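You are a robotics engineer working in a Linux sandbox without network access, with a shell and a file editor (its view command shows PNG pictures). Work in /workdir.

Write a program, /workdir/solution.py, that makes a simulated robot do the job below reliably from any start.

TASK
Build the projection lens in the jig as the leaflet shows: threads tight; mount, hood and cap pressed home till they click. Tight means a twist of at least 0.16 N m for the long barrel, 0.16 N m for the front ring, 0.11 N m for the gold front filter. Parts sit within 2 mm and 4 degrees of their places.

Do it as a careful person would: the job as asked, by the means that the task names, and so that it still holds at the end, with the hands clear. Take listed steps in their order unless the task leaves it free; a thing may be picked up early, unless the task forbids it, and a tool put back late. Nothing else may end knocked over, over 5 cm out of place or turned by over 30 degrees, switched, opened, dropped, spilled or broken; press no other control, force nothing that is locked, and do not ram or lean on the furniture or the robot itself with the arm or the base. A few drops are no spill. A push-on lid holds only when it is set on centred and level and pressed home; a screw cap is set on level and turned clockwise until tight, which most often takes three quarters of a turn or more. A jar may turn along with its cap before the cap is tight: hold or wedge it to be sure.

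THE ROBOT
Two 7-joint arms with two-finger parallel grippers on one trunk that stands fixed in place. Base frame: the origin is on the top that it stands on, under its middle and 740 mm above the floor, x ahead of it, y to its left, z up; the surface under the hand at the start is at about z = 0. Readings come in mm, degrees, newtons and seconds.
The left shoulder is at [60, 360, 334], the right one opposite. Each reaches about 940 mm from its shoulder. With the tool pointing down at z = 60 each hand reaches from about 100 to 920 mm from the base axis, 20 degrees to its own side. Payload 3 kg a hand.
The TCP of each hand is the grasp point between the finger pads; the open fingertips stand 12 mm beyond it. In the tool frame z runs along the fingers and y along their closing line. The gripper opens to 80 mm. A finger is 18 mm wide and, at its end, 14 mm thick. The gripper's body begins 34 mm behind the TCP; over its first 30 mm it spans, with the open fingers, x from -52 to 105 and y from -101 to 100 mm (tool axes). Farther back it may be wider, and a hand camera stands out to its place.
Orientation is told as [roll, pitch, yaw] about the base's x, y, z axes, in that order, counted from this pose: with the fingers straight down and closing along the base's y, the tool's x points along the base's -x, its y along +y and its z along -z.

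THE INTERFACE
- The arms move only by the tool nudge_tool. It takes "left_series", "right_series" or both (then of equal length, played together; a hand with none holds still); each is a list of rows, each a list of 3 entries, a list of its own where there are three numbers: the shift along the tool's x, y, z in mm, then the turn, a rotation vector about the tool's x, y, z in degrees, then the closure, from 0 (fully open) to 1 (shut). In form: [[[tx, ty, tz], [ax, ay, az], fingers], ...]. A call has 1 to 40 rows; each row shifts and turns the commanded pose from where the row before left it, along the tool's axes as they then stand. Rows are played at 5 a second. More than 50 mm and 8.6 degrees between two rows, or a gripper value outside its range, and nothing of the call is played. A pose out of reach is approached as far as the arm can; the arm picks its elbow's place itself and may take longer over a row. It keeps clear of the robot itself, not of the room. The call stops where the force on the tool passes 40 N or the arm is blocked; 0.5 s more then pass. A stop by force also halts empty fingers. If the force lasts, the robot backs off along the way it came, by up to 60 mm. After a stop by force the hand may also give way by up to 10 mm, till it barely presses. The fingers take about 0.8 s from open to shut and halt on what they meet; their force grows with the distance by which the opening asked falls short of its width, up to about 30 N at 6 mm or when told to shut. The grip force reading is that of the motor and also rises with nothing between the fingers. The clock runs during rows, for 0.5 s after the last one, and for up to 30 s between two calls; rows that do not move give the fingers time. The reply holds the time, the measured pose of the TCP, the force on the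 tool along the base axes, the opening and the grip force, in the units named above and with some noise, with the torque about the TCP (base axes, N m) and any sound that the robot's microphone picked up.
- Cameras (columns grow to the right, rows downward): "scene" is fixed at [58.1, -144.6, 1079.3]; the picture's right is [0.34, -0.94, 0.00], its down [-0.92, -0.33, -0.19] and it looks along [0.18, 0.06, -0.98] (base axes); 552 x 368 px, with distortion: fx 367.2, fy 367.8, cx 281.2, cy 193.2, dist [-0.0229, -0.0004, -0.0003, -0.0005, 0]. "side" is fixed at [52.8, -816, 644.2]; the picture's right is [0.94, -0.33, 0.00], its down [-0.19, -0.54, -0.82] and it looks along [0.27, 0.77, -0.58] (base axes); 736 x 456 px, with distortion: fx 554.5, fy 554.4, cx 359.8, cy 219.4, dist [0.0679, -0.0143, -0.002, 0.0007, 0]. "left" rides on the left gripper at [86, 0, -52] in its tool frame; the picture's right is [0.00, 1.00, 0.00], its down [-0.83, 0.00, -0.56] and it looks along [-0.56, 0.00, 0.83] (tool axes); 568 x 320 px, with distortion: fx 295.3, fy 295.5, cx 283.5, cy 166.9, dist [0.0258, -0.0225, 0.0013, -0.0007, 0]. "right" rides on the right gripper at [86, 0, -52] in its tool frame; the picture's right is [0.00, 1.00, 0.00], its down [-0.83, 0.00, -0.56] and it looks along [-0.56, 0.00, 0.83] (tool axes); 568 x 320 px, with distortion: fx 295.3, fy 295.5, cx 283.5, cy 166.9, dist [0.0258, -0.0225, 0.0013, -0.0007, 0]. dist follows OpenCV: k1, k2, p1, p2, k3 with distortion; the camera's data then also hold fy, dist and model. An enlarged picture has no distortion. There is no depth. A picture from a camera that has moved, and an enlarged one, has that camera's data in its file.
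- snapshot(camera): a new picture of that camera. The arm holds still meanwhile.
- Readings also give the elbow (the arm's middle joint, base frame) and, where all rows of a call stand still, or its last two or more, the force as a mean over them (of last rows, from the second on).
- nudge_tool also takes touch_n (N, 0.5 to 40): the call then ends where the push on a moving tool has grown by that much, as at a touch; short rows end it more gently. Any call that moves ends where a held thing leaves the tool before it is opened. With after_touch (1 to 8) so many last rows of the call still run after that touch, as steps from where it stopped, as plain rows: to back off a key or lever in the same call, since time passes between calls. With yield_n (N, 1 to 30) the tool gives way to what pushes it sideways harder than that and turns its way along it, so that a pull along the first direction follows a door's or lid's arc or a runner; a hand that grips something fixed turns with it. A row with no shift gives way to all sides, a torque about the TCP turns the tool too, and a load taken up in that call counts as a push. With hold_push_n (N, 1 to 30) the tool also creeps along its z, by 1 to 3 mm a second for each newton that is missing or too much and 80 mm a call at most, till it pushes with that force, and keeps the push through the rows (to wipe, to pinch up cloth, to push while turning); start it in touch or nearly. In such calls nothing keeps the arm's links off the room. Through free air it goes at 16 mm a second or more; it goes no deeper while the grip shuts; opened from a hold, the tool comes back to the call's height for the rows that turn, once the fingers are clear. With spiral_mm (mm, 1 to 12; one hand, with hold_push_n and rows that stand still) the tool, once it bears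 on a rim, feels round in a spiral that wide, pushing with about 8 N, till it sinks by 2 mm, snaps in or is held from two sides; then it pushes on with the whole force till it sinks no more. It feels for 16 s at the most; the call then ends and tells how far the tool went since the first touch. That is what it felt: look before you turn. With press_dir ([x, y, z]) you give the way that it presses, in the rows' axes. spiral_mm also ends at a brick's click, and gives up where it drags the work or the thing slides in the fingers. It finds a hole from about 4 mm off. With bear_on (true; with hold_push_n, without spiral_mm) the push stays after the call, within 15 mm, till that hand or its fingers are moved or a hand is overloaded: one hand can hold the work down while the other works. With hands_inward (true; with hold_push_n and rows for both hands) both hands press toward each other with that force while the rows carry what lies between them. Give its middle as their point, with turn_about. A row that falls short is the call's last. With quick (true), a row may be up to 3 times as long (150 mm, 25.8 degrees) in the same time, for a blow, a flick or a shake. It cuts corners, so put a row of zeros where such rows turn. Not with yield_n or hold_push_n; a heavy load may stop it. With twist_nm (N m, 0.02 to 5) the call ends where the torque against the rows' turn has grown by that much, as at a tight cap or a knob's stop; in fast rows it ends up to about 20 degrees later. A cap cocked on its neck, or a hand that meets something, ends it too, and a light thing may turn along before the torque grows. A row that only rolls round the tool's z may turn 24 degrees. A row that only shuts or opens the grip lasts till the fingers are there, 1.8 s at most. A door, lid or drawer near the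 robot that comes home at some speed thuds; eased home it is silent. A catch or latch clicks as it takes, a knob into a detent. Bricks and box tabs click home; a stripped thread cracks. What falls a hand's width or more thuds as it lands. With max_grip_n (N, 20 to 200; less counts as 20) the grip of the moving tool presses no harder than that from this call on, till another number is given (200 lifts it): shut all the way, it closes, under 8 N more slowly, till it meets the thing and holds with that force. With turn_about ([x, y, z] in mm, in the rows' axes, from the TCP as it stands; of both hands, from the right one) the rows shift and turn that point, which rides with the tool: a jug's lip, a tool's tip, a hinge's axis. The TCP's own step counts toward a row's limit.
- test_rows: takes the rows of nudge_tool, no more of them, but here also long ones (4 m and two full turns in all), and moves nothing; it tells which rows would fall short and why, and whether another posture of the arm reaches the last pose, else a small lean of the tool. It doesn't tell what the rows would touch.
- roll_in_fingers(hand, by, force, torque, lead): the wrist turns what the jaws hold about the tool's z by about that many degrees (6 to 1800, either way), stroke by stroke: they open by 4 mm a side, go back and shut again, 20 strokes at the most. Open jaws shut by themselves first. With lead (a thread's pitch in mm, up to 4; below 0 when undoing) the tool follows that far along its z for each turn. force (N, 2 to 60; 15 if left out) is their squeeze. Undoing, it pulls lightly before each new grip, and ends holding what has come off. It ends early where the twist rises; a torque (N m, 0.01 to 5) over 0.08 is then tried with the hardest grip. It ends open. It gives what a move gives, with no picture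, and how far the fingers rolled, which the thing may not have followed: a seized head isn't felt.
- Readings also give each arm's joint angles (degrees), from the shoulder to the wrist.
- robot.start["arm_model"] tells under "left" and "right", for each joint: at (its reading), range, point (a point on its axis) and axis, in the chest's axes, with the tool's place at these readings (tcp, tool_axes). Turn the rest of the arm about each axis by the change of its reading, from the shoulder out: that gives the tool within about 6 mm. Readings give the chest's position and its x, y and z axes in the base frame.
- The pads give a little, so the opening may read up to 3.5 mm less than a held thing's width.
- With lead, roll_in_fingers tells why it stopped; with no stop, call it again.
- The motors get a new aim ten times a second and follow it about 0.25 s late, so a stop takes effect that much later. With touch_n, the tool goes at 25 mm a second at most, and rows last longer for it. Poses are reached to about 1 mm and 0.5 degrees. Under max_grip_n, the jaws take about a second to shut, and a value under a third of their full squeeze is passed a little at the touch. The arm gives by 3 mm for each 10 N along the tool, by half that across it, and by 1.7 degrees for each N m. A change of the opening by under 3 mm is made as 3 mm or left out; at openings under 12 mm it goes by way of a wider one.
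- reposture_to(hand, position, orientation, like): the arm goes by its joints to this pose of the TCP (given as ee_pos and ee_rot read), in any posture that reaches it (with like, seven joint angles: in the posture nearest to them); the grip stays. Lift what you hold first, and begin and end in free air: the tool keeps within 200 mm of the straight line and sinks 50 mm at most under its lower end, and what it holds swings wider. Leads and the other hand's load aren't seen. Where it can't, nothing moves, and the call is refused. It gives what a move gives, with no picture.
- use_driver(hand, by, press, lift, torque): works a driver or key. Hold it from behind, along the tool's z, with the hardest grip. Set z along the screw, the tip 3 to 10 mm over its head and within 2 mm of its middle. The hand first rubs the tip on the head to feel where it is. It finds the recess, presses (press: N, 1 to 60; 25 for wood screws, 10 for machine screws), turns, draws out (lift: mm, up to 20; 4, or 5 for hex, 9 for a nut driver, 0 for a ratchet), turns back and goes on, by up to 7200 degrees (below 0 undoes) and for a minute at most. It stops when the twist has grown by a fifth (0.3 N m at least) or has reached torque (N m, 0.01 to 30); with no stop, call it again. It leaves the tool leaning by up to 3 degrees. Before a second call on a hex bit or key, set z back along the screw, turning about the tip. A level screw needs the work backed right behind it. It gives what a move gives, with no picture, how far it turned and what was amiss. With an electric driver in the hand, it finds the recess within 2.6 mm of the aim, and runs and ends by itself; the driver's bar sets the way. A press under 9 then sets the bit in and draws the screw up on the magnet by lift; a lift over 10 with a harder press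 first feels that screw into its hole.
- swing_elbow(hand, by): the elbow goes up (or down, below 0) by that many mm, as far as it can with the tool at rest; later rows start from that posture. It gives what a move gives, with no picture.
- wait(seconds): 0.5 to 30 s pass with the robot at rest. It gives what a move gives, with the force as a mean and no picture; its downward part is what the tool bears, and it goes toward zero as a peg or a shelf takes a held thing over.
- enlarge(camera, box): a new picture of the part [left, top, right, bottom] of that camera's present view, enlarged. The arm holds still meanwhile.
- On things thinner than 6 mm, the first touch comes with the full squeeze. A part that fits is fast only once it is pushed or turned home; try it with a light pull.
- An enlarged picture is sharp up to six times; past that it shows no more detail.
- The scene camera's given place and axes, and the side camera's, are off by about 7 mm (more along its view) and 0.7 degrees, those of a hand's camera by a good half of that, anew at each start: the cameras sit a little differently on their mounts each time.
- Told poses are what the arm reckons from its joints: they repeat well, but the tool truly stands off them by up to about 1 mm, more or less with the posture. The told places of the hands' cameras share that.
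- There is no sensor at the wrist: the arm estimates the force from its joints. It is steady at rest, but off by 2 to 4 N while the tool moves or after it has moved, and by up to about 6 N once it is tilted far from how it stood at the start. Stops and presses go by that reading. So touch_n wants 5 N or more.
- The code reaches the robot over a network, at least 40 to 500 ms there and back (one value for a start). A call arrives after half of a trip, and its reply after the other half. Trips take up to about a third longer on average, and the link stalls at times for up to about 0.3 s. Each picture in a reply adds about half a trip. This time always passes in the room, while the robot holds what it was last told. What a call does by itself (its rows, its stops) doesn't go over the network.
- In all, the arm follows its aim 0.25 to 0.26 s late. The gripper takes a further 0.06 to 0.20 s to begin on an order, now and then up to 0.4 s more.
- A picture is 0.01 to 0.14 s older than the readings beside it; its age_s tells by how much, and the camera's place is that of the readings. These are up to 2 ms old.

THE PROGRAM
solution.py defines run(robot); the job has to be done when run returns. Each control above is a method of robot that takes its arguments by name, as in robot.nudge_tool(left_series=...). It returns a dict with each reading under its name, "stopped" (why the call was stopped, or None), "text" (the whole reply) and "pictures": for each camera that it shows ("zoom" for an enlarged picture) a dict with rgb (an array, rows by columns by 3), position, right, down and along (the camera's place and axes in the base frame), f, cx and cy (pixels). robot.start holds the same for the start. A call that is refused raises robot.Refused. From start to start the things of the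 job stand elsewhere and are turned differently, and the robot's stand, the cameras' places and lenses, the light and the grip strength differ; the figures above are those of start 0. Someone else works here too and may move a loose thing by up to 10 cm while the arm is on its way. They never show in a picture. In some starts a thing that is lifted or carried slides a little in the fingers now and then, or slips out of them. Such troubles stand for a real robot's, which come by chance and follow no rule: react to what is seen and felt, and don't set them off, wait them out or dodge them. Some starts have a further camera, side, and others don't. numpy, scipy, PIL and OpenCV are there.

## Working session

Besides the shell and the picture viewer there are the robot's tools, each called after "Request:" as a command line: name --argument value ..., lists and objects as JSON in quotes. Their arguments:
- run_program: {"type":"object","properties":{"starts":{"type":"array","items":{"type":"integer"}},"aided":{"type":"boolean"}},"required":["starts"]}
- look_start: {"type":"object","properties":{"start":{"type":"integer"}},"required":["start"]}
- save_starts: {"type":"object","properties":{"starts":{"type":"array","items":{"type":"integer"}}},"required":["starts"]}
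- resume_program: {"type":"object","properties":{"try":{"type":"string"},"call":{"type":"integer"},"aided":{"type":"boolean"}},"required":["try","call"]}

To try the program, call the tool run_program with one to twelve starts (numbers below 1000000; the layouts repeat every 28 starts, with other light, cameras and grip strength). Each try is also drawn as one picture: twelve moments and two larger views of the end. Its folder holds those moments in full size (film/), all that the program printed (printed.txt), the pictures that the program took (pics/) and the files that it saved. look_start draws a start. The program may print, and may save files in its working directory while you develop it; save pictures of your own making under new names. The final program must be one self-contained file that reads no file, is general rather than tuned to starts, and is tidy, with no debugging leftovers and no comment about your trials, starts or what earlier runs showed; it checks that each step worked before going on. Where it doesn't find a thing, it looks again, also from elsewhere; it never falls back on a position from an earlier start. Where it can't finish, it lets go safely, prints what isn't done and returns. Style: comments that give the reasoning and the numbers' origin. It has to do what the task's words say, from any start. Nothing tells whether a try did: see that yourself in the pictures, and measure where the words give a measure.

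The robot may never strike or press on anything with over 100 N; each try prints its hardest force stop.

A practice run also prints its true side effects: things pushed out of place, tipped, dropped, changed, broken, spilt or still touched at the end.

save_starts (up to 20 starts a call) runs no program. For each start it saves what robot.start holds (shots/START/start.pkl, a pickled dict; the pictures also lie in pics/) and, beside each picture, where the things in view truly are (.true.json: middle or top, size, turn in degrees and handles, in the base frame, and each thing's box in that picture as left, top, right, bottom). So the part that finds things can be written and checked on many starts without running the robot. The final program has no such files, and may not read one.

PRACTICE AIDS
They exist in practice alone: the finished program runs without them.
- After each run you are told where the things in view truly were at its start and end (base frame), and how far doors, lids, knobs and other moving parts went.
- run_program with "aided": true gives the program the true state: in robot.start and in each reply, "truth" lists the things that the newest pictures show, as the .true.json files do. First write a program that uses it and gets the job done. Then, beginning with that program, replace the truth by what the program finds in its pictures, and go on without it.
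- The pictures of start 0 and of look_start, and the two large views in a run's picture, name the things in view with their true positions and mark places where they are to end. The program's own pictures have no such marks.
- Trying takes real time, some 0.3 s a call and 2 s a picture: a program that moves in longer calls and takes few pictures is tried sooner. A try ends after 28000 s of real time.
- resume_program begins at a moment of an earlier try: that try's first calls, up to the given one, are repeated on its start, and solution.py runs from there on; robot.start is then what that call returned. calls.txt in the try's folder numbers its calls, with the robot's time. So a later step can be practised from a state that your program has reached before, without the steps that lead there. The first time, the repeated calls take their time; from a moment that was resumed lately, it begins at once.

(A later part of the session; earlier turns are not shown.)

View /workdir/pics/b.png

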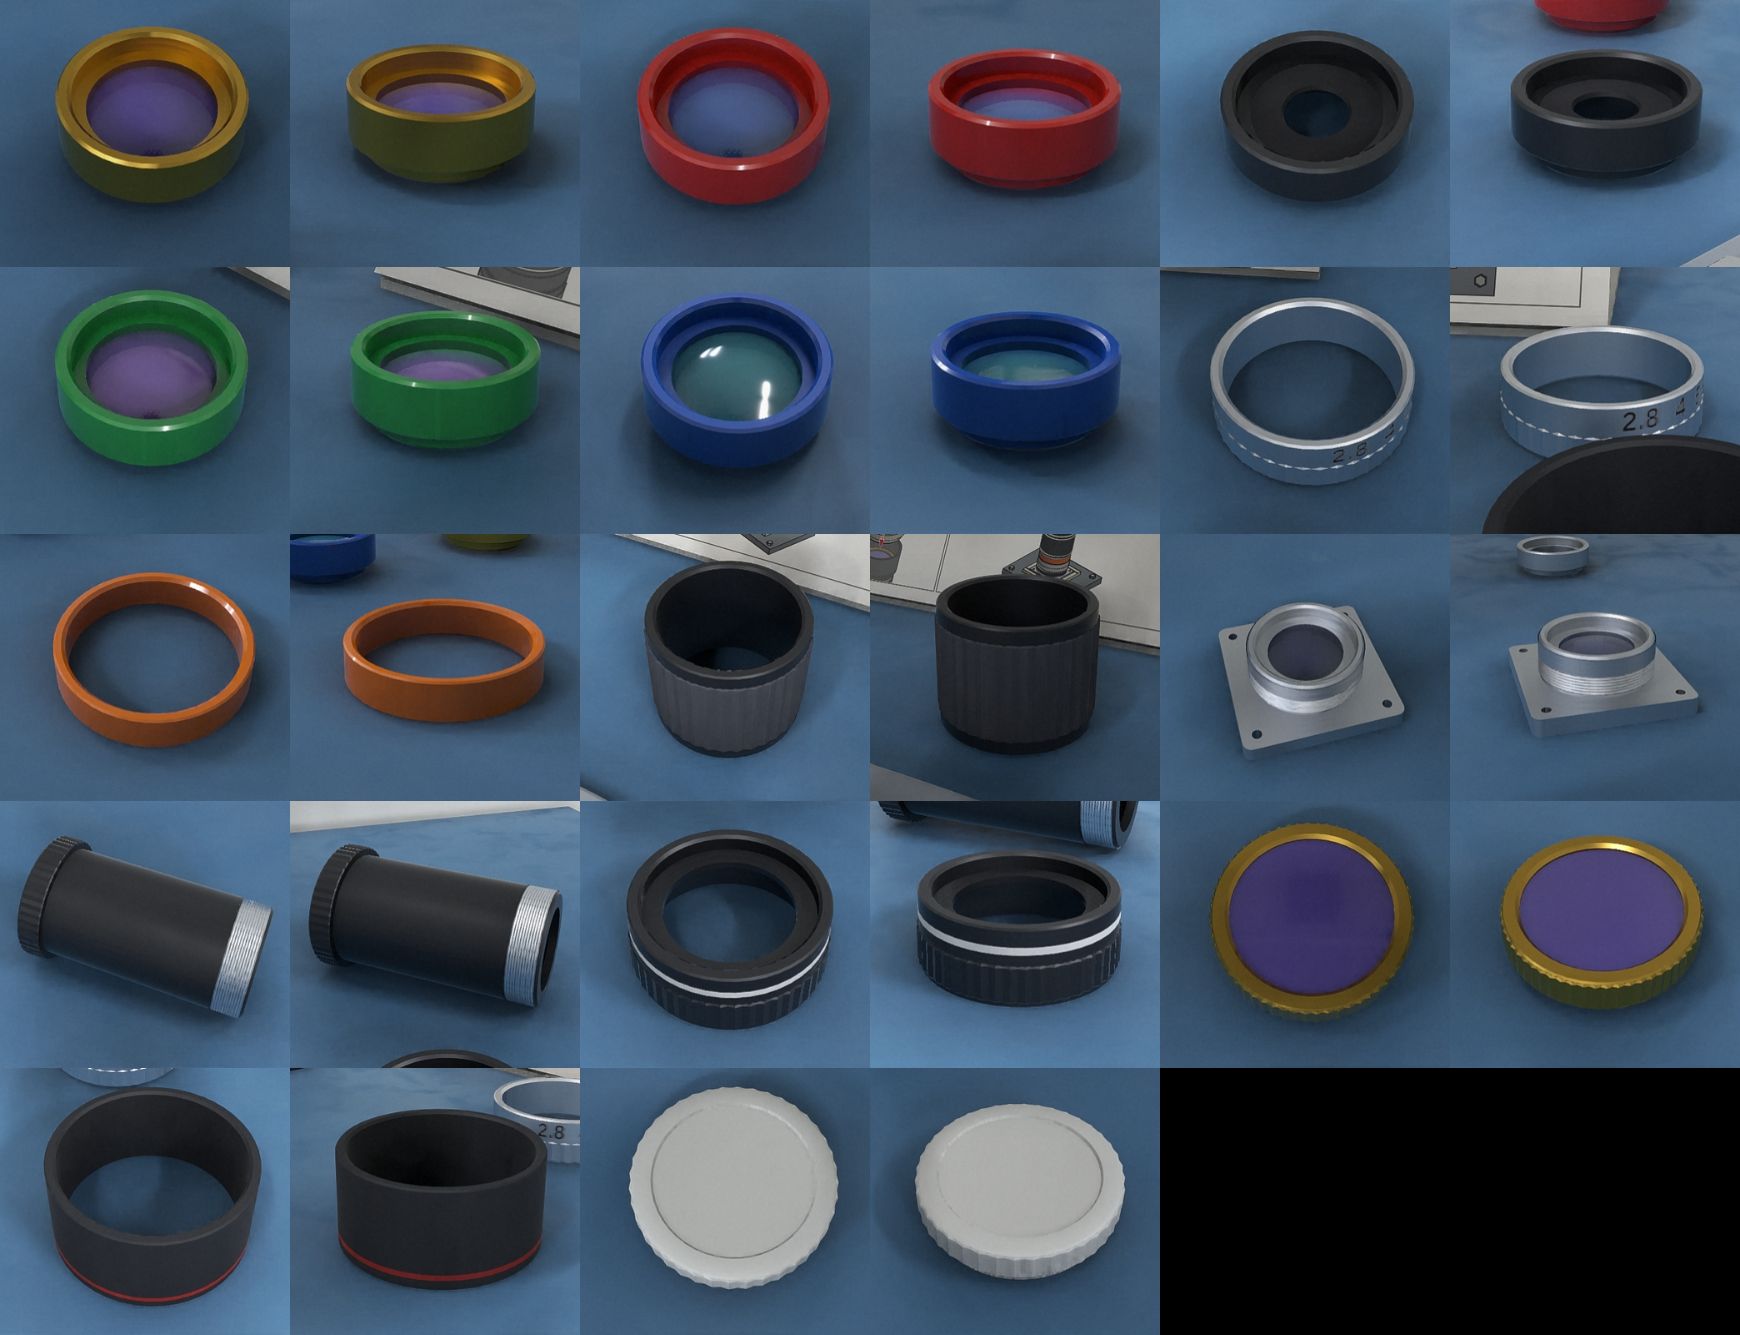

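```bash
cd /workdir && ls -la . dev runs
```

```text
.:
total 128
drwxr-xr-x  7 agent agent  4096 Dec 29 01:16 .
drwxr-xr-x 22 root  root   4096 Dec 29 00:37 ..
drwxr-xr-x  2 agent agent  4096 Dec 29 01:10 dev
-rw-r--r--  1 agent agent   176 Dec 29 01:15 e33.npy
drwxr-xr-x  2 agent agent  4096 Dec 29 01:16 pics
drwxr-xr-x 13 agent agent  4096 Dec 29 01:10 runs
drwxr-xr-x 30 agent agent  4096 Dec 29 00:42 shots
-rw-r--r--  1 agent agent 13854 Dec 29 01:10 solution.py
drwxr-xr-x  3 agent agent  4096 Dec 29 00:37 start0
-rw-r--r--  1 agent agent   637 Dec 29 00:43 t1.py
-rw-r--r--  1 agent agent 40818 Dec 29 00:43 t1.txt
-rw-r--r--  1 agent agent   771 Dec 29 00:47 t2.py
-rw-r--r--  1 agent agent  1059 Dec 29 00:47 t3.py
-rw-r--r--  1 agent agent  2358 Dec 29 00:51 t4.py
-rw-r--r--  1 agent agent   638 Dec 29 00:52 t4b.py
-rw-r--r--  1 agent agent   465 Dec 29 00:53 t5.py
-rw-r--r--  1 agent agent  1651 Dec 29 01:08 t6.py
-rw-r--r--  1 agent agent  2492 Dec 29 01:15 t7.py
-rw-r--r--  1 agent agent  1317 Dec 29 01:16 t8.py

dev:
total 44
drwxr-xr-x 2 agent agent  4096 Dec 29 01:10 .
drwxr-xr-x 7 agent agent  4096 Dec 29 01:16 ..
-rw-r--r-- 1 agent agent  2237 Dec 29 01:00 base0.py
-rw-r--r-- 1 agent agent  1175 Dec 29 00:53 hard.txt
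-rw-r--r-- 1 agent agent   147 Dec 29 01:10 p0_head.py
-rw-r--r-- 1 agent agent 11295 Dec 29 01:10 p2_motion.py
-rw-r--r-- 1 agent agent   622 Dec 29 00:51 sheet.py
-rw-r--r-- 1 agent agent   399 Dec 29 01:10 tmp_consts.py
-rw-r--r-- 1 agent agent  2062 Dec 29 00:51 vis0.py

runs:
total 52
drwxr-xr-x 13 agent agent 4096 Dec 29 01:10 .
drwxr-xr-x  7 agent agent 4096 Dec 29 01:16 ..
drwxr-xr-x  4 agent agent 4096 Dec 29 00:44 003_start0
drwxr-xr-x  4 agent agent 4096 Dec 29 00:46 004_start0
drwxr-xr-x  4 agent agent 4096 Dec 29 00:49 005_start0
drwxr-xr-x  4 agent agent 4096 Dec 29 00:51 006_start0
drwxr-xr-x  4 agent agent 4096 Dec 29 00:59 007_start0
drwxr-xr-x  4 agent agent 4096 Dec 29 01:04 008_start0
drwxr-xr-x  4 agent agent 4096 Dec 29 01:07 009_start0
drwxr-xr-x  4 agent agent 4096 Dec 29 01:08 010_start28
drwxr-xr-x  4 agent agent 4096 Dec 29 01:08 010_start33
drwxr-xr-x  4 agent agent 4096 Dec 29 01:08 010_start34
drwxr-xr-x  4 agent agent 4096 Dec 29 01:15 011_start33
```

```bash
cd /workdir && cat dev/p0_head.py dev/p2_motion.py dev/tmp_consts.py
```

```text
import itertools
import math

import cv2
import numpy as np
from scipy.optimize import least_squares
from scipy.spatial.transform import Rotation


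# --------------------------------------------------------------------------- poses

# A pose is (x, y, z, yaw, lean). The lean is a turn about the fingers' closing line; a positive
# one raises the camera, and at 34 degrees the camera looks straight down.
FINGERS_DOWN = np.diag([-1.0, 1.0, -1.0])
CAMERA_AT = np.array([86.0, 0.0, -52.0])
CAMERA_TILT = 34.2
TIP = 12.0                      # the fingertips stand this far beyond the TCP


class Trouble(Exception):
    """A step that did not go as it should."""


def unit(degrees):
    return np.array([math.cos(math.radians(degrees)), math.sin(math.radians(degrees))])


def bearing(v):
    return math.degrees(math.atan2(v[1], v[0]))


def wrap(degrees, period=360.0):
    return (degrees + period / 2) % period - period / 2


def tool_axes(pose):
    angles = np.asarray(pose)[..., [4, 3]]
    return Rotation.from_euler("yz", angles, degrees=True).as_matrix() @ FINGERS_DOWN


def shifted(pose, by):
    out = np.array(pose, float)
    out[:len(by)] += by
    return out


def backed(pose, mm):
    """The pose drawn back along the fingers."""
    return shifted(pose, -mm * tool_axes(pose)[:, 2])


def raised(pose, z):
    return np.r_[pose[:2], z, pose[3:]]


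def between(a, b, mm, degrees):
    """Poses from a (left out) to b, at most so far apart."""
    n = max(1, math.ceil(np.linalg.norm(b[:3] - a[:3]) / mm), math.ceil(np.linalg.norm(b[3:] - a[3:]) / degrees))
    return [a + (b - a) * (i + 1) / n for i in range(n)]


def densified(poses, mm, degrees):
    return [p for a, b in zip(poses, poses[1:]) for p in between(a, b, mm, degrees)]


# --------------------------------------------------------------------------- the room

def box_points(xs, ys, zs, step):
    """Points on the faces of a box."""
    axes = [np.linspace(lo, hi, max(2, math.ceil(abs(hi - lo) / step) + 1)) for lo, hi in (xs, ys, zs)]
    grid = np.stack(np.meshgrid(*axes, indexing="ij"), -1).reshape(-1, 3)
    return grid[((grid == [xs[0], ys[0], zs[0]]) | (grid == [xs[1], ys[1], zs[1]])).any(1)]


# The palm and the camera fill the span that the robot's description gives for the gripper's body.
PALM = np.vstack([box_points((-45, 45), (-101, 101), (-34, -44), 18), box_points((-52, 52), (-101, 101), (-45, -105), 30),
                  box_points((45, 106), (-24, 24), (-34, -80), 22)])


def finger_points(opening):
    """A finger is 18 mm wide and 14 mm thick at its end; it thickens toward the palm."""
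    one = np.vstack([box_points((-9, 9), (0, 14), (TIP, -10), 9), box_points((-11, 11), (0, 26), (-16, -34), 13)])
    one[:, 1] += opening / 2
    return np.vstack([one, one * [1, -1, 1]])


def solid_distance(across, up):
    """Distance to a solid, given the distances outside its outline and above its top."""
    return np.hypot(np.maximum(across, 0), np.maximum(up, 0)) + np.minimum(np.maximum(across, up), 0)


class Room:
    """What the arms must keep clear of. The robot itself only keeps clear of its own body."""

    def __init__(self):
        self.wall = None            # x of the table's far edge
        self.leaflet = None         # x, y of the middle of its foot, and its yaw
        self.jig = None             # x, y and yaw
        self.tower = 0.0            # top of what stands in the jig
        self.things = []

    def distance(self, points, without=()):
        """Distance from each point to the nearest thing that stands on the table."""
        xy, z = points[..., :2], points[..., 2]
        d = self.wall - xy[..., 0]
        local = (xy - self.leaflet[:2]) @ np.array([unit(self.leaflet[2]), unit(self.leaflet[2] + 90)]).T
        face = np.maximum(z * math.cos(LEAFLET_SLOPE) - local[..., 0] * math.sin(LEAFLET_SLOPE), z - LEAFLET_TOP)
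        d = np.minimum(d, solid_distance(abs(local[..., 1]) - LEAFLET_WIDTH / 2, face))
        if "jig" not in without:
            local = abs((xy - self.jig[:2]) @ np.array([unit(self.jig[2]), unit(self.jig[2] + 90)]).T) - JIG_PLATE
            d = np.minimum(d, solid_distance(local.max(-1), z - JIG_TOP))
            d = np.minimum(d, solid_distance(np.linalg.norm(xy - self.jig[:2], axis=-1) - TOWER_RADIUS, z - self.tower))
        for thing in self.things:
            if thing not in without:
                d = np.minimum(d, solid_distance(thing.outside(xy), z - thing.top))
        return d

    def clearance(self, arm, poses, opening, load=None, without=()):
        """Least room around the hand, the wrist and the load (points in the tool's frame) over these poses."""
        poses = np.atleast_2d(poses)
        axes = tool_axes(poses)
        local = np.vstack([PALM, finger_points(opening)] + ([] if load is None else [load]))
        points = poses[:, None, :3] + local @ axes.transpose(0, 2, 1)
        room = self.distance(points, without).min()
        # The wrist, as balls: its last joint lies 207 mm behind the TCP and 88 mm toward the shoulder.
        along = axes[:, :, 2]
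        inward = np.r_[arm.base, 334.0] - poses[:, :3]
        inward -= along * (inward * along).sum(1, keepdims=True)
        inward /= np.linalg.norm(inward, axis=1, keepdims=True)
        side = np.cross(along, inward)
        balls = np.stack([poses[:, :3] - back * along + off * inward + out * side for back, off, out in
                          ((135, 0, 0), (207, 0, 0), (207, 88, 0), (207, 88, 60), (207, 88, -60))], 1)
        room = min(room, self.distance(balls, without).min() - 58, balls[..., 2].min() - 58)
        # Low grasps bring the palm within a few mm of the table on purpose; only contact counts there.
        return -1.0 if points[:, :len(PALM), 2].min() < 1.0 else room


# --------------------------------------------------------------------------- one arm

class Arm:
    """Keeps track of the commanded pose and turns poses into rows."""

    def __init__(self, robot, name):
        self.robot, self.name = robot, name
        self.side = 1 if name == "left" else -1
        self.base = np.array(robot.start["arm_model"][name]["point"][0][:2]) + robot.start["chest position"][:2]
        self.opening = 80.0
        self.lens = np.zeros(6)     # how the camera truly sits on its mount; see Picture
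        self.aim = np.zeros(5)
        self.note(robot.start, lost=True)

    def note(self, reply, lost=False):
        """Take in a reply. After a stop or a push the commanded pose is only known to be near the measured one."""
        self.reply = reply
        self.at = np.array(reply[self.name + "_ee_pos"], float)
        self.axes = Rotation.from_euler("xyz", reply[self.name + "_ee_rot"], degrees=True).as_matrix() @ FINGERS_DOWN
        self.force = np.array(reply[self.name + "_ft_force"], float)
        self.width = reply[self.name + "_grip_width"]
        if lost:
            yaw = bearing(self.axes[:, 1]) - 90
            lean = math.degrees(math.atan2(self.axes[2, 0], -self.axes[2, 2]))
            self.aim = np.r_[self.at, self.aim[3] + wrap(yaw - self.aim[3]), lean]
            self.aim_axes = self.axes
        return reply

    def rows(self, poses, start=None):
        at, axes = (self.aim[:3], self.aim_axes) if start is None else (start[:3], tool_axes(start))
        rows = []
        for pose in poses:
            new = tool_axes(pose)
            turn = Rotation.from_matrix(axes.T @ new).as_rotvec(degrees=True)
            rows.append([(axes.T @ (pose[:3] - at)).tolist(), turn.tolist(), 1 - self.opening / 80])
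            at, axes = pose[:3], new
        return rows

    def play(self, poses, **options):
        """One row for each pose. Tells whether all were played to their end."""
        for i in range(0, len(poses), 40):
            part = poses[i:i + 40]
            reply = self.robot.nudge_tool(**{self.name + "_series": self.rows(part)}, **options)
            self.aim, self.aim_axes = np.array(part[-1], float), tool_axes(part[-1])
            cut = bool(reply["stopped"]) or "out of reach" in reply["text"]
            self.note(reply, lost=cut or "hold_push_n" in options or "yield_n" in options)
            if cut:
                return False
        return True

    def line(self, *poses, step=30.0, **options):
        """Straight moves through these poses, step mm a row."""
        return self.play(densified([self.aim, *poses], step, 7.0), **options)

    def settle(self, pose, within=0.3, tries=6):
        """Poses are reached only to about 1 mm but read to 0.1 mm, so correct by the reading. The arm
        ignores very small corrections; each one therefore comes by way of a small lift."""
        for _ in range(tries):
            miss = pose[:3] - self.at
            tilt = Rotation.from_matrix(tool_axes(pose) @ self.axes.T).magnitude()
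            if np.linalg.norm(miss[:2]) < within and abs(miss[2]) < 0.6 and math.degrees(tilt) < 0.45:
                break
            self.aim[:3] += 0.5 * (self.at - self.aim[:3])
            self.play([shifted(pose, [0, 0, 2.0]), pose])

    def grip(self, opening, **options):
        self.opening = float(np.clip(opening, 0, 80))
        self.play([self.aim] * 2, **options)
        self.play([self.aim] * 2)

    def rest(self, seconds=0.5):
        return self.note(self.robot.wait(seconds=seconds))

    def reaches(self, poses, start=None):
        """Whether the robot can take the hand through these poses without meeting itself or a joint's end."""
        rows = self.rows(poses, start)
        return len(rows) <= 40 and "every row is in reach" in self.robot.test_rows(**{self.name + "_series": rows})["text"]

    def yaw_near(self, xy, yaw):
        """The same yaw, wound to the middle of the last joint's range, and how far off that middle it is.
        The joint runs 164 degrees either way from a yaw 45 degrees inward of the arm's own bearing."""
        middle = bearing(np.asarray(xy) - self.base) - 45 * self.side
        return middle + wrap(yaw - middle), abs(wrap(yaw - middle))

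    def swing(self, a, b):
        """Poses from a to b on an arc around the arm's base, which a straight line might cut."""
        def polar(p):
            return np.r_[np.linalg.norm(p[:2] - self.base), bearing(p[:2] - self.base), p[2:]]
        n = max(1, math.ceil(np.linalg.norm(b[:2] - a[:2]) / 120), math.ceil(abs(b[3] - a[3]) / 90))
        steps = [polar(a) + (polar(b) - polar(a)) * (i + 1) / n for i in range(n)]
        return [np.r_[self.base + s[0] * unit(s[1]), s[2:]] for s in steps]

    def ways(self, a, b):
        """Ways from a to b, the plainest first: higher and higher, turning on the way, before or after it."""
        def roomy(p, z):
            # The elbow folds up fully when the hand is within about 300 mm of the base.
            out = p[:2] - self.base
            return np.r_[self.base + out * max(1, 340 / np.linalg.norm(out)), z, p[3:]]
        low = max(a[2], b[2])
        for z in [low] + [z for z in (110, 160, 220, 290, 360) if z > low + 20]:
            up, over = roomy(a, z), roomy(b, z)
            yield [up] + self.swing(up, over) + [b]
            if abs(a[3] - b[3]) + abs(a[4] - b[4]) > 20:
                hub = (up + over) / 2
                hub[0] = max(hub[0], 340)
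                before, after = np.r_[hub[:3], a[3:]], np.r_[hub[:3], b[3:]]
                yield [up] + self.swing(up, before) + self.swing(before, after) + self.swing(after, over) + [b]
LEAFLET_WIDTH=430.; LEAFLET_SLOPE=math.radians(61); LEAFLET_TOP=275.
JIG_PLATE=np.array([51.,64.]); JIG_TOP=16.; TOWER_RADIUS=31.
class Thing:
    def __init__(s,t):
        s.name=t['name']; s.xy=np.array(t['centre'][:2]); s.top=t['foot_top_z'][1]; s.r=t['size'][0]/2*(1.35 if 'mount' in s.name else 2 if 'barrel' in s.name else 1)
    def outside(s,xy): return np.linalg.norm(xy-s.xy,axis=-1)-s.r
```

```bash
cd /workdir && cat dev/vis0.py dev/sheet.py && tail -120 solution.py
```

```text
import numpy as np, cv2, math, pickle, json
from scipy.spatial.transform import Rotation as Rot
from scipy.optimize import least_squares
class Pic:
    def __init__(s,d,fix=None):
        s.d=d; s.rgb=cv2.GaussianBlur(d['rgb'].astype(np.float32),(0,0),.8)
        s.C0=np.array(d['position'],float); s.R0=Rot.from_matrix(np.array([d['right'],d['down'],d['along']],float).T).as_matrix()
        s.f,s.c=d['f'],np.array([d['cx'],d['cy']]); s.h,s.w=s.rgb.shape[:2]; s.fix(fix)
    def fix(s,e):
        e=np.zeros(6) if e is None else e
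        s.C=s.C0+s.R0@e[:3]; s.R=s.R0@Rot.from_rotvec(np.radians(e[3:])).as_matrix()
    def px(s,P):
        q=(np.asarray(P,float)-s.C)@s.R
        return s.c+s.f*q[...,:2]/q[...,2:]
    def plane(s,uv,z):
        uv=np.asarray(uv,float); d=np.concatenate([(uv-s.c)/s.f,np.ones(uv.shape[:-1]+(1,))],-1)@s.R.T
        return s.C+d*((z-s.C[2])/d[...,2:])
    def at(s,uv):
        sh=uv.shape[:-1]; m=uv.reshape(sh[0],-1,2).astype(np.float32)
        return cv2.remap(s.rgb,m[...,0],m[...,1],cv2.INTER_LINEAR,borderMode=cv2.BORDER_REPLICATE).reshape(sh+(3,))
    def normals(s,P,T):
        u=s.px(P); t=s.px(P+.05*T)-u; t/=np.linalg.norm(t,axis=1,keepdims=True)+1e-12
        return u,np.stack([t[:,1],-t[:,0]],1),t
    def profile(s,u,n,t,reach,step=.5,wide=2):
        k=np.arange(-reach-1,reach+1+1e-6,step)
        pr=sum(s.at(u[:,None]+k[None,:,None]*n[:,None]+j*t[:,None]) for j in (-wide,0,wide))/3
        return k,pr
    def edges(s,P,T,reach,w=None):
        u,n,t=s.normals(P,T); k,pr=s.profile(u,n,t,reach)
        g=(pr[:,4:]-pr[:,:-4])/2; k=k[2:-2]
        g=np.linalg.norm(g,axis=2) if w is None else (g*w[:,None,:]).sum(2)
        i=np.clip(g.argmax(1),1,len(k)-2); r=np.arange(len(u))
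        a,b,c=g[r,i-1],g[r,i],g[r,i+1]
        off=k[i]+.5*np.clip(.5*(a-c)/np.minimum(a-2*b+c,-1e-6),-1,1)
        ok=(b>=a)&(b>=c)&(u[:,0]>3)&(u[:,0]<s.w-4)&(u[:,1]>3)&(u[:,1]<s.h-4)
        return u+off[:,None]*n,n,b*ok
def load(f):
    d=json.load(open(f[:-4]+'.json')); d['rgb']=cv2.imread(f)[...,::-1].copy(); return d
import cv2,numpy as np,sys,glob
def sheet(ims,name,cols=3,size=None):
    ims=[cv2.resize(i,size) if size else i for i in ims]
    H=max(i.shape[0] for i in ims);W=max(i.shape[1] for i in ims)
    ims=[cv2.copyMakeBorder(i,0,H-i.shape[0],0,W-i.shape[1],0) for i in ims]
    while len(ims)%cols: ims.append(ims[0]*0)
    cv2.imwrite(name,np.vstack([np.hstack(ims[i:i+cols]) for i in range(0,len(ims),cols)]))
if __name__=='__main__':
    ims=[]
    for f in sys.argv[3:]:
        im=cv2.imread(f); cv2.putText(im,f.split('/')[-1][:-4],(4,14),0,.45,(0,255,255),1); ims.append(im)
    sheet(ims,sys.argv[1],int(sys.argv[2]))
        self.force = np.array(reply[self.name + "_ft_force"], float)
        self.width = reply[self.name + "_grip_width"]
        if lost:
            yaw = bearing(self.axes[:, 1]) - 90
            lean = math.degrees(math.atan2(self.axes[2, 0], -self.axes[2, 2]))
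            self.aim = np.r_[self.at, self.aim[3] + wrap(yaw - self.aim[3]), lean]
            self.aim_axes = self.axes
        return reply

    def rows(self, poses, start=None):
        at, axes = (self.aim[:3], self.aim_axes) if start is None else (start[:3], tool_axes(start))
        rows = []
        for pose in poses:
            new = tool_axes(pose)
            turn = Rotation.from_matrix(axes.T @ new).as_rotvec(degrees=True)
            rows.append([(axes.T @ (pose[:3] - at)).tolist(), turn.tolist(), 1 - self.opening / 80])
            at, axes = pose[:3], new
        return rows

    def play(self, poses, **options):
        """One row for each pose. Tells whether all were played to their end."""
        for i in range(0, len(poses), 40):
            part = poses[i:i + 40]
            reply = self.robot.nudge_tool(**{self.name + "_series": self.rows(part)}, **options)
            self.aim, self.aim_axes = np.array(part[-1], float), tool_axes(part[-1])
            cut = bool(reply["stopped"]) or "out of reach" in reply["text"]
            self.note(reply, lost=cut or "hold_push_n" in options or "yield_n" in options)
            if cut:
                return False
        return True

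    def line(self, *poses, step=30.0, **options):
        """Straight moves through these poses, step mm a row."""
        return self.play(densified([self.aim, *poses], step, 7.0), **options)

    def settle(self, pose, within=0.3, tries=6):
        """Poses are reached only to about 1 mm but read to 0.1 mm, so correct by the reading. The arm
        ignores very small corrections; each one therefore comes by way of a small lift."""
        for _ in range(tries):
            miss = pose[:3] - self.at
            tilt = Rotation.from_matrix(tool_axes(pose) @ self.axes.T).magnitude()
            if np.linalg.norm(miss[:2]) < within and abs(miss[2]) < 0.6 and math.degrees(tilt) < 0.45:
                break
            self.aim[:3] += 0.5 * (self.at - self.aim[:3])
            self.play([shifted(pose, [0, 0, 2.0]), pose])

    def grip(self, opening, **options):
        self.opening = float(np.clip(opening, 0, 80))
        self.play([self.aim] * 2, **options)
        self.play([self.aim] * 2)

    def rest(self, seconds=0.5):
        return self.note(self.robot.wait(seconds=seconds))

    def reaches(self, poses, start=None):
        """Whether the robot can take the hand through these poses without meeting itself or a joint's end."""
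        rows = self.rows(poses, start)
        return len(rows) <= 40 and "every row is in reach" in self.robot.test_rows(**{self.name + "_series": rows})["text"]

    def yaw_near(self, xy, yaw):
        """The same yaw, wound to the middle of the last joint's range, and how far off that middle it is.
        The joint runs 164 degrees either way from a yaw 45 degrees inward of the arm's own bearing."""
        middle = bearing(np.asarray(xy) - self.base) - 45 * self.side
        return middle + wrap(yaw - middle), abs(wrap(yaw - middle))

    def swing(self, a, b):
        """Poses from a to b on an arc around the arm's base, which a straight line might cut."""
        def polar(p):
            return np.r_[np.linalg.norm(p[:2] - self.base), bearing(p[:2] - self.base), p[2:]]
        n = max(1, math.ceil(np.linalg.norm(b[:2] - a[:2]) / 120), math.ceil(abs(b[3] - a[3]) / 90))
        steps = [polar(a) + (polar(b) - polar(a)) * (i + 1) / n for i in range(n)]
        return [np.r_[self.base + s[0] * unit(s[1]), s[2:]] for s in steps]

    def ways(self, a, b):
        """Ways from a to b, the plainest first: higher and higher, turning on the way, before or after it."""
        def roomy(p, z):
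            # The elbow folds up fully when the hand is within about 300 mm of the base.
            out = p[:2] - self.base
            return np.r_[self.base + out * max(1, 340 / np.linalg.norm(out)), z, p[3:]]
        low = max(a[2], b[2])
        for z in [low] + [z for z in (110, 160, 220, 290, 360) if z > low + 20]:
            up, over = roomy(a, z), roomy(b, z)
            yield [up] + self.swing(up, over) + [b]
            if abs(a[3] - b[3]) + abs(a[4] - b[4]) > 20:
                hub = (up + over) / 2
                hub[0] = max(hub[0], 340)
                before, after = np.r_[hub[:3], a[3:]], np.r_[hub[:3], b[3:]]
                yield [up] + self.swing(up, before) + self.swing(before, after) + self.swing(after, over) + [b]
import pickle
def travel(room,arm,goal):
    for way in itertools.islice(arm.ways(arm.aim,goal),12):
        if room.clearance(arm,densified([arm.aim]+way,20,10),arm.opening)>6 and arm.reaches(way):
            return arm.line(*way,step=45)
    return False
def view(target,dist,yaw,lean):
    R=tool_axes([0,0,0,yaw,lean]); a=math.radians(CAMERA_TILT-6)
    return np.r_[np.array(target)-R@(CAMERA_AT+dist*np.array([-math.sin(a),0,math.cos(a)])),yaw,lean]
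def zoomat(arm,c,half):
    q=arm.axes.T@(np.array(c,float)-arm.at)-CAMERA_AT; a=math.radians(CAMERA_TILT)
    z=q@[-math.sin(a),0,math.cos(a)]; u=283.5+295.3*q[1]/z; v=166.9+295.3*(q@[-math.cos(a),0,-math.sin(a)])/z
    hh=min(159,max(27,half*295.3/z)); w=hh*568/320
    u=np.clip(u,w,568-w); v=np.clip(v,hh,320-hh)
    return arm.robot.enlarge(camera=arm.name,box=[int(u-w),int(v-hh),int(u+w),int(v+hh)])['pictures']['zoom']
def run(robot):
    L,R=Arm(robot,'left'),Arm(robot,'right'); room=Room(); room.wall=775; room.leaflet=np.array([572,-115,0.]); room.jig=np.array([390,-122,0.])
    T=robot.start['truth']; room.things=[Thing(t) for t in T]; out=[]
    L.line(np.array([500,480,350,0,0.])); R.line(np.array([500,-480,350,0,0.]))
    a=R
    for yaw,lean,d in ((0,28,200),(0,5,200),(90,15,200),(170,15,200),(-60,15,200),(45,28,260)):
        ok=travel(room,a,view([390,-122,14],d,yaw,lean)); out.append(('jig',None,zoomat(a,[390,-122,14],56)))
    for t in T:
        if t['centre'][1]>200: continue
        c=t['centre']; n=0
        for lean in (28,8,-12,-35):
            for yaw in (bearing(np.array(c[:2])-a.base)+k for k in (0,40,-40,80,-80,130)):
                g=view(c,(170 if lean>-20 else 200)+(60 if 'barrel' in t['name'] else 0),yaw,lean)
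                if room.clearance(a,g,80)>10 and travel(room,a,g):
                    out.append((t['name'],c,zoomat(a,c,max(t['size'])*.5+(10 if 'mount' in t['name'] or 'focus' in t['name'] else 0)+7))); n+=1; break
        if n<4: print(t['name'],n)
    pickle.dump(out,open('geo.pkl','wb'))
```

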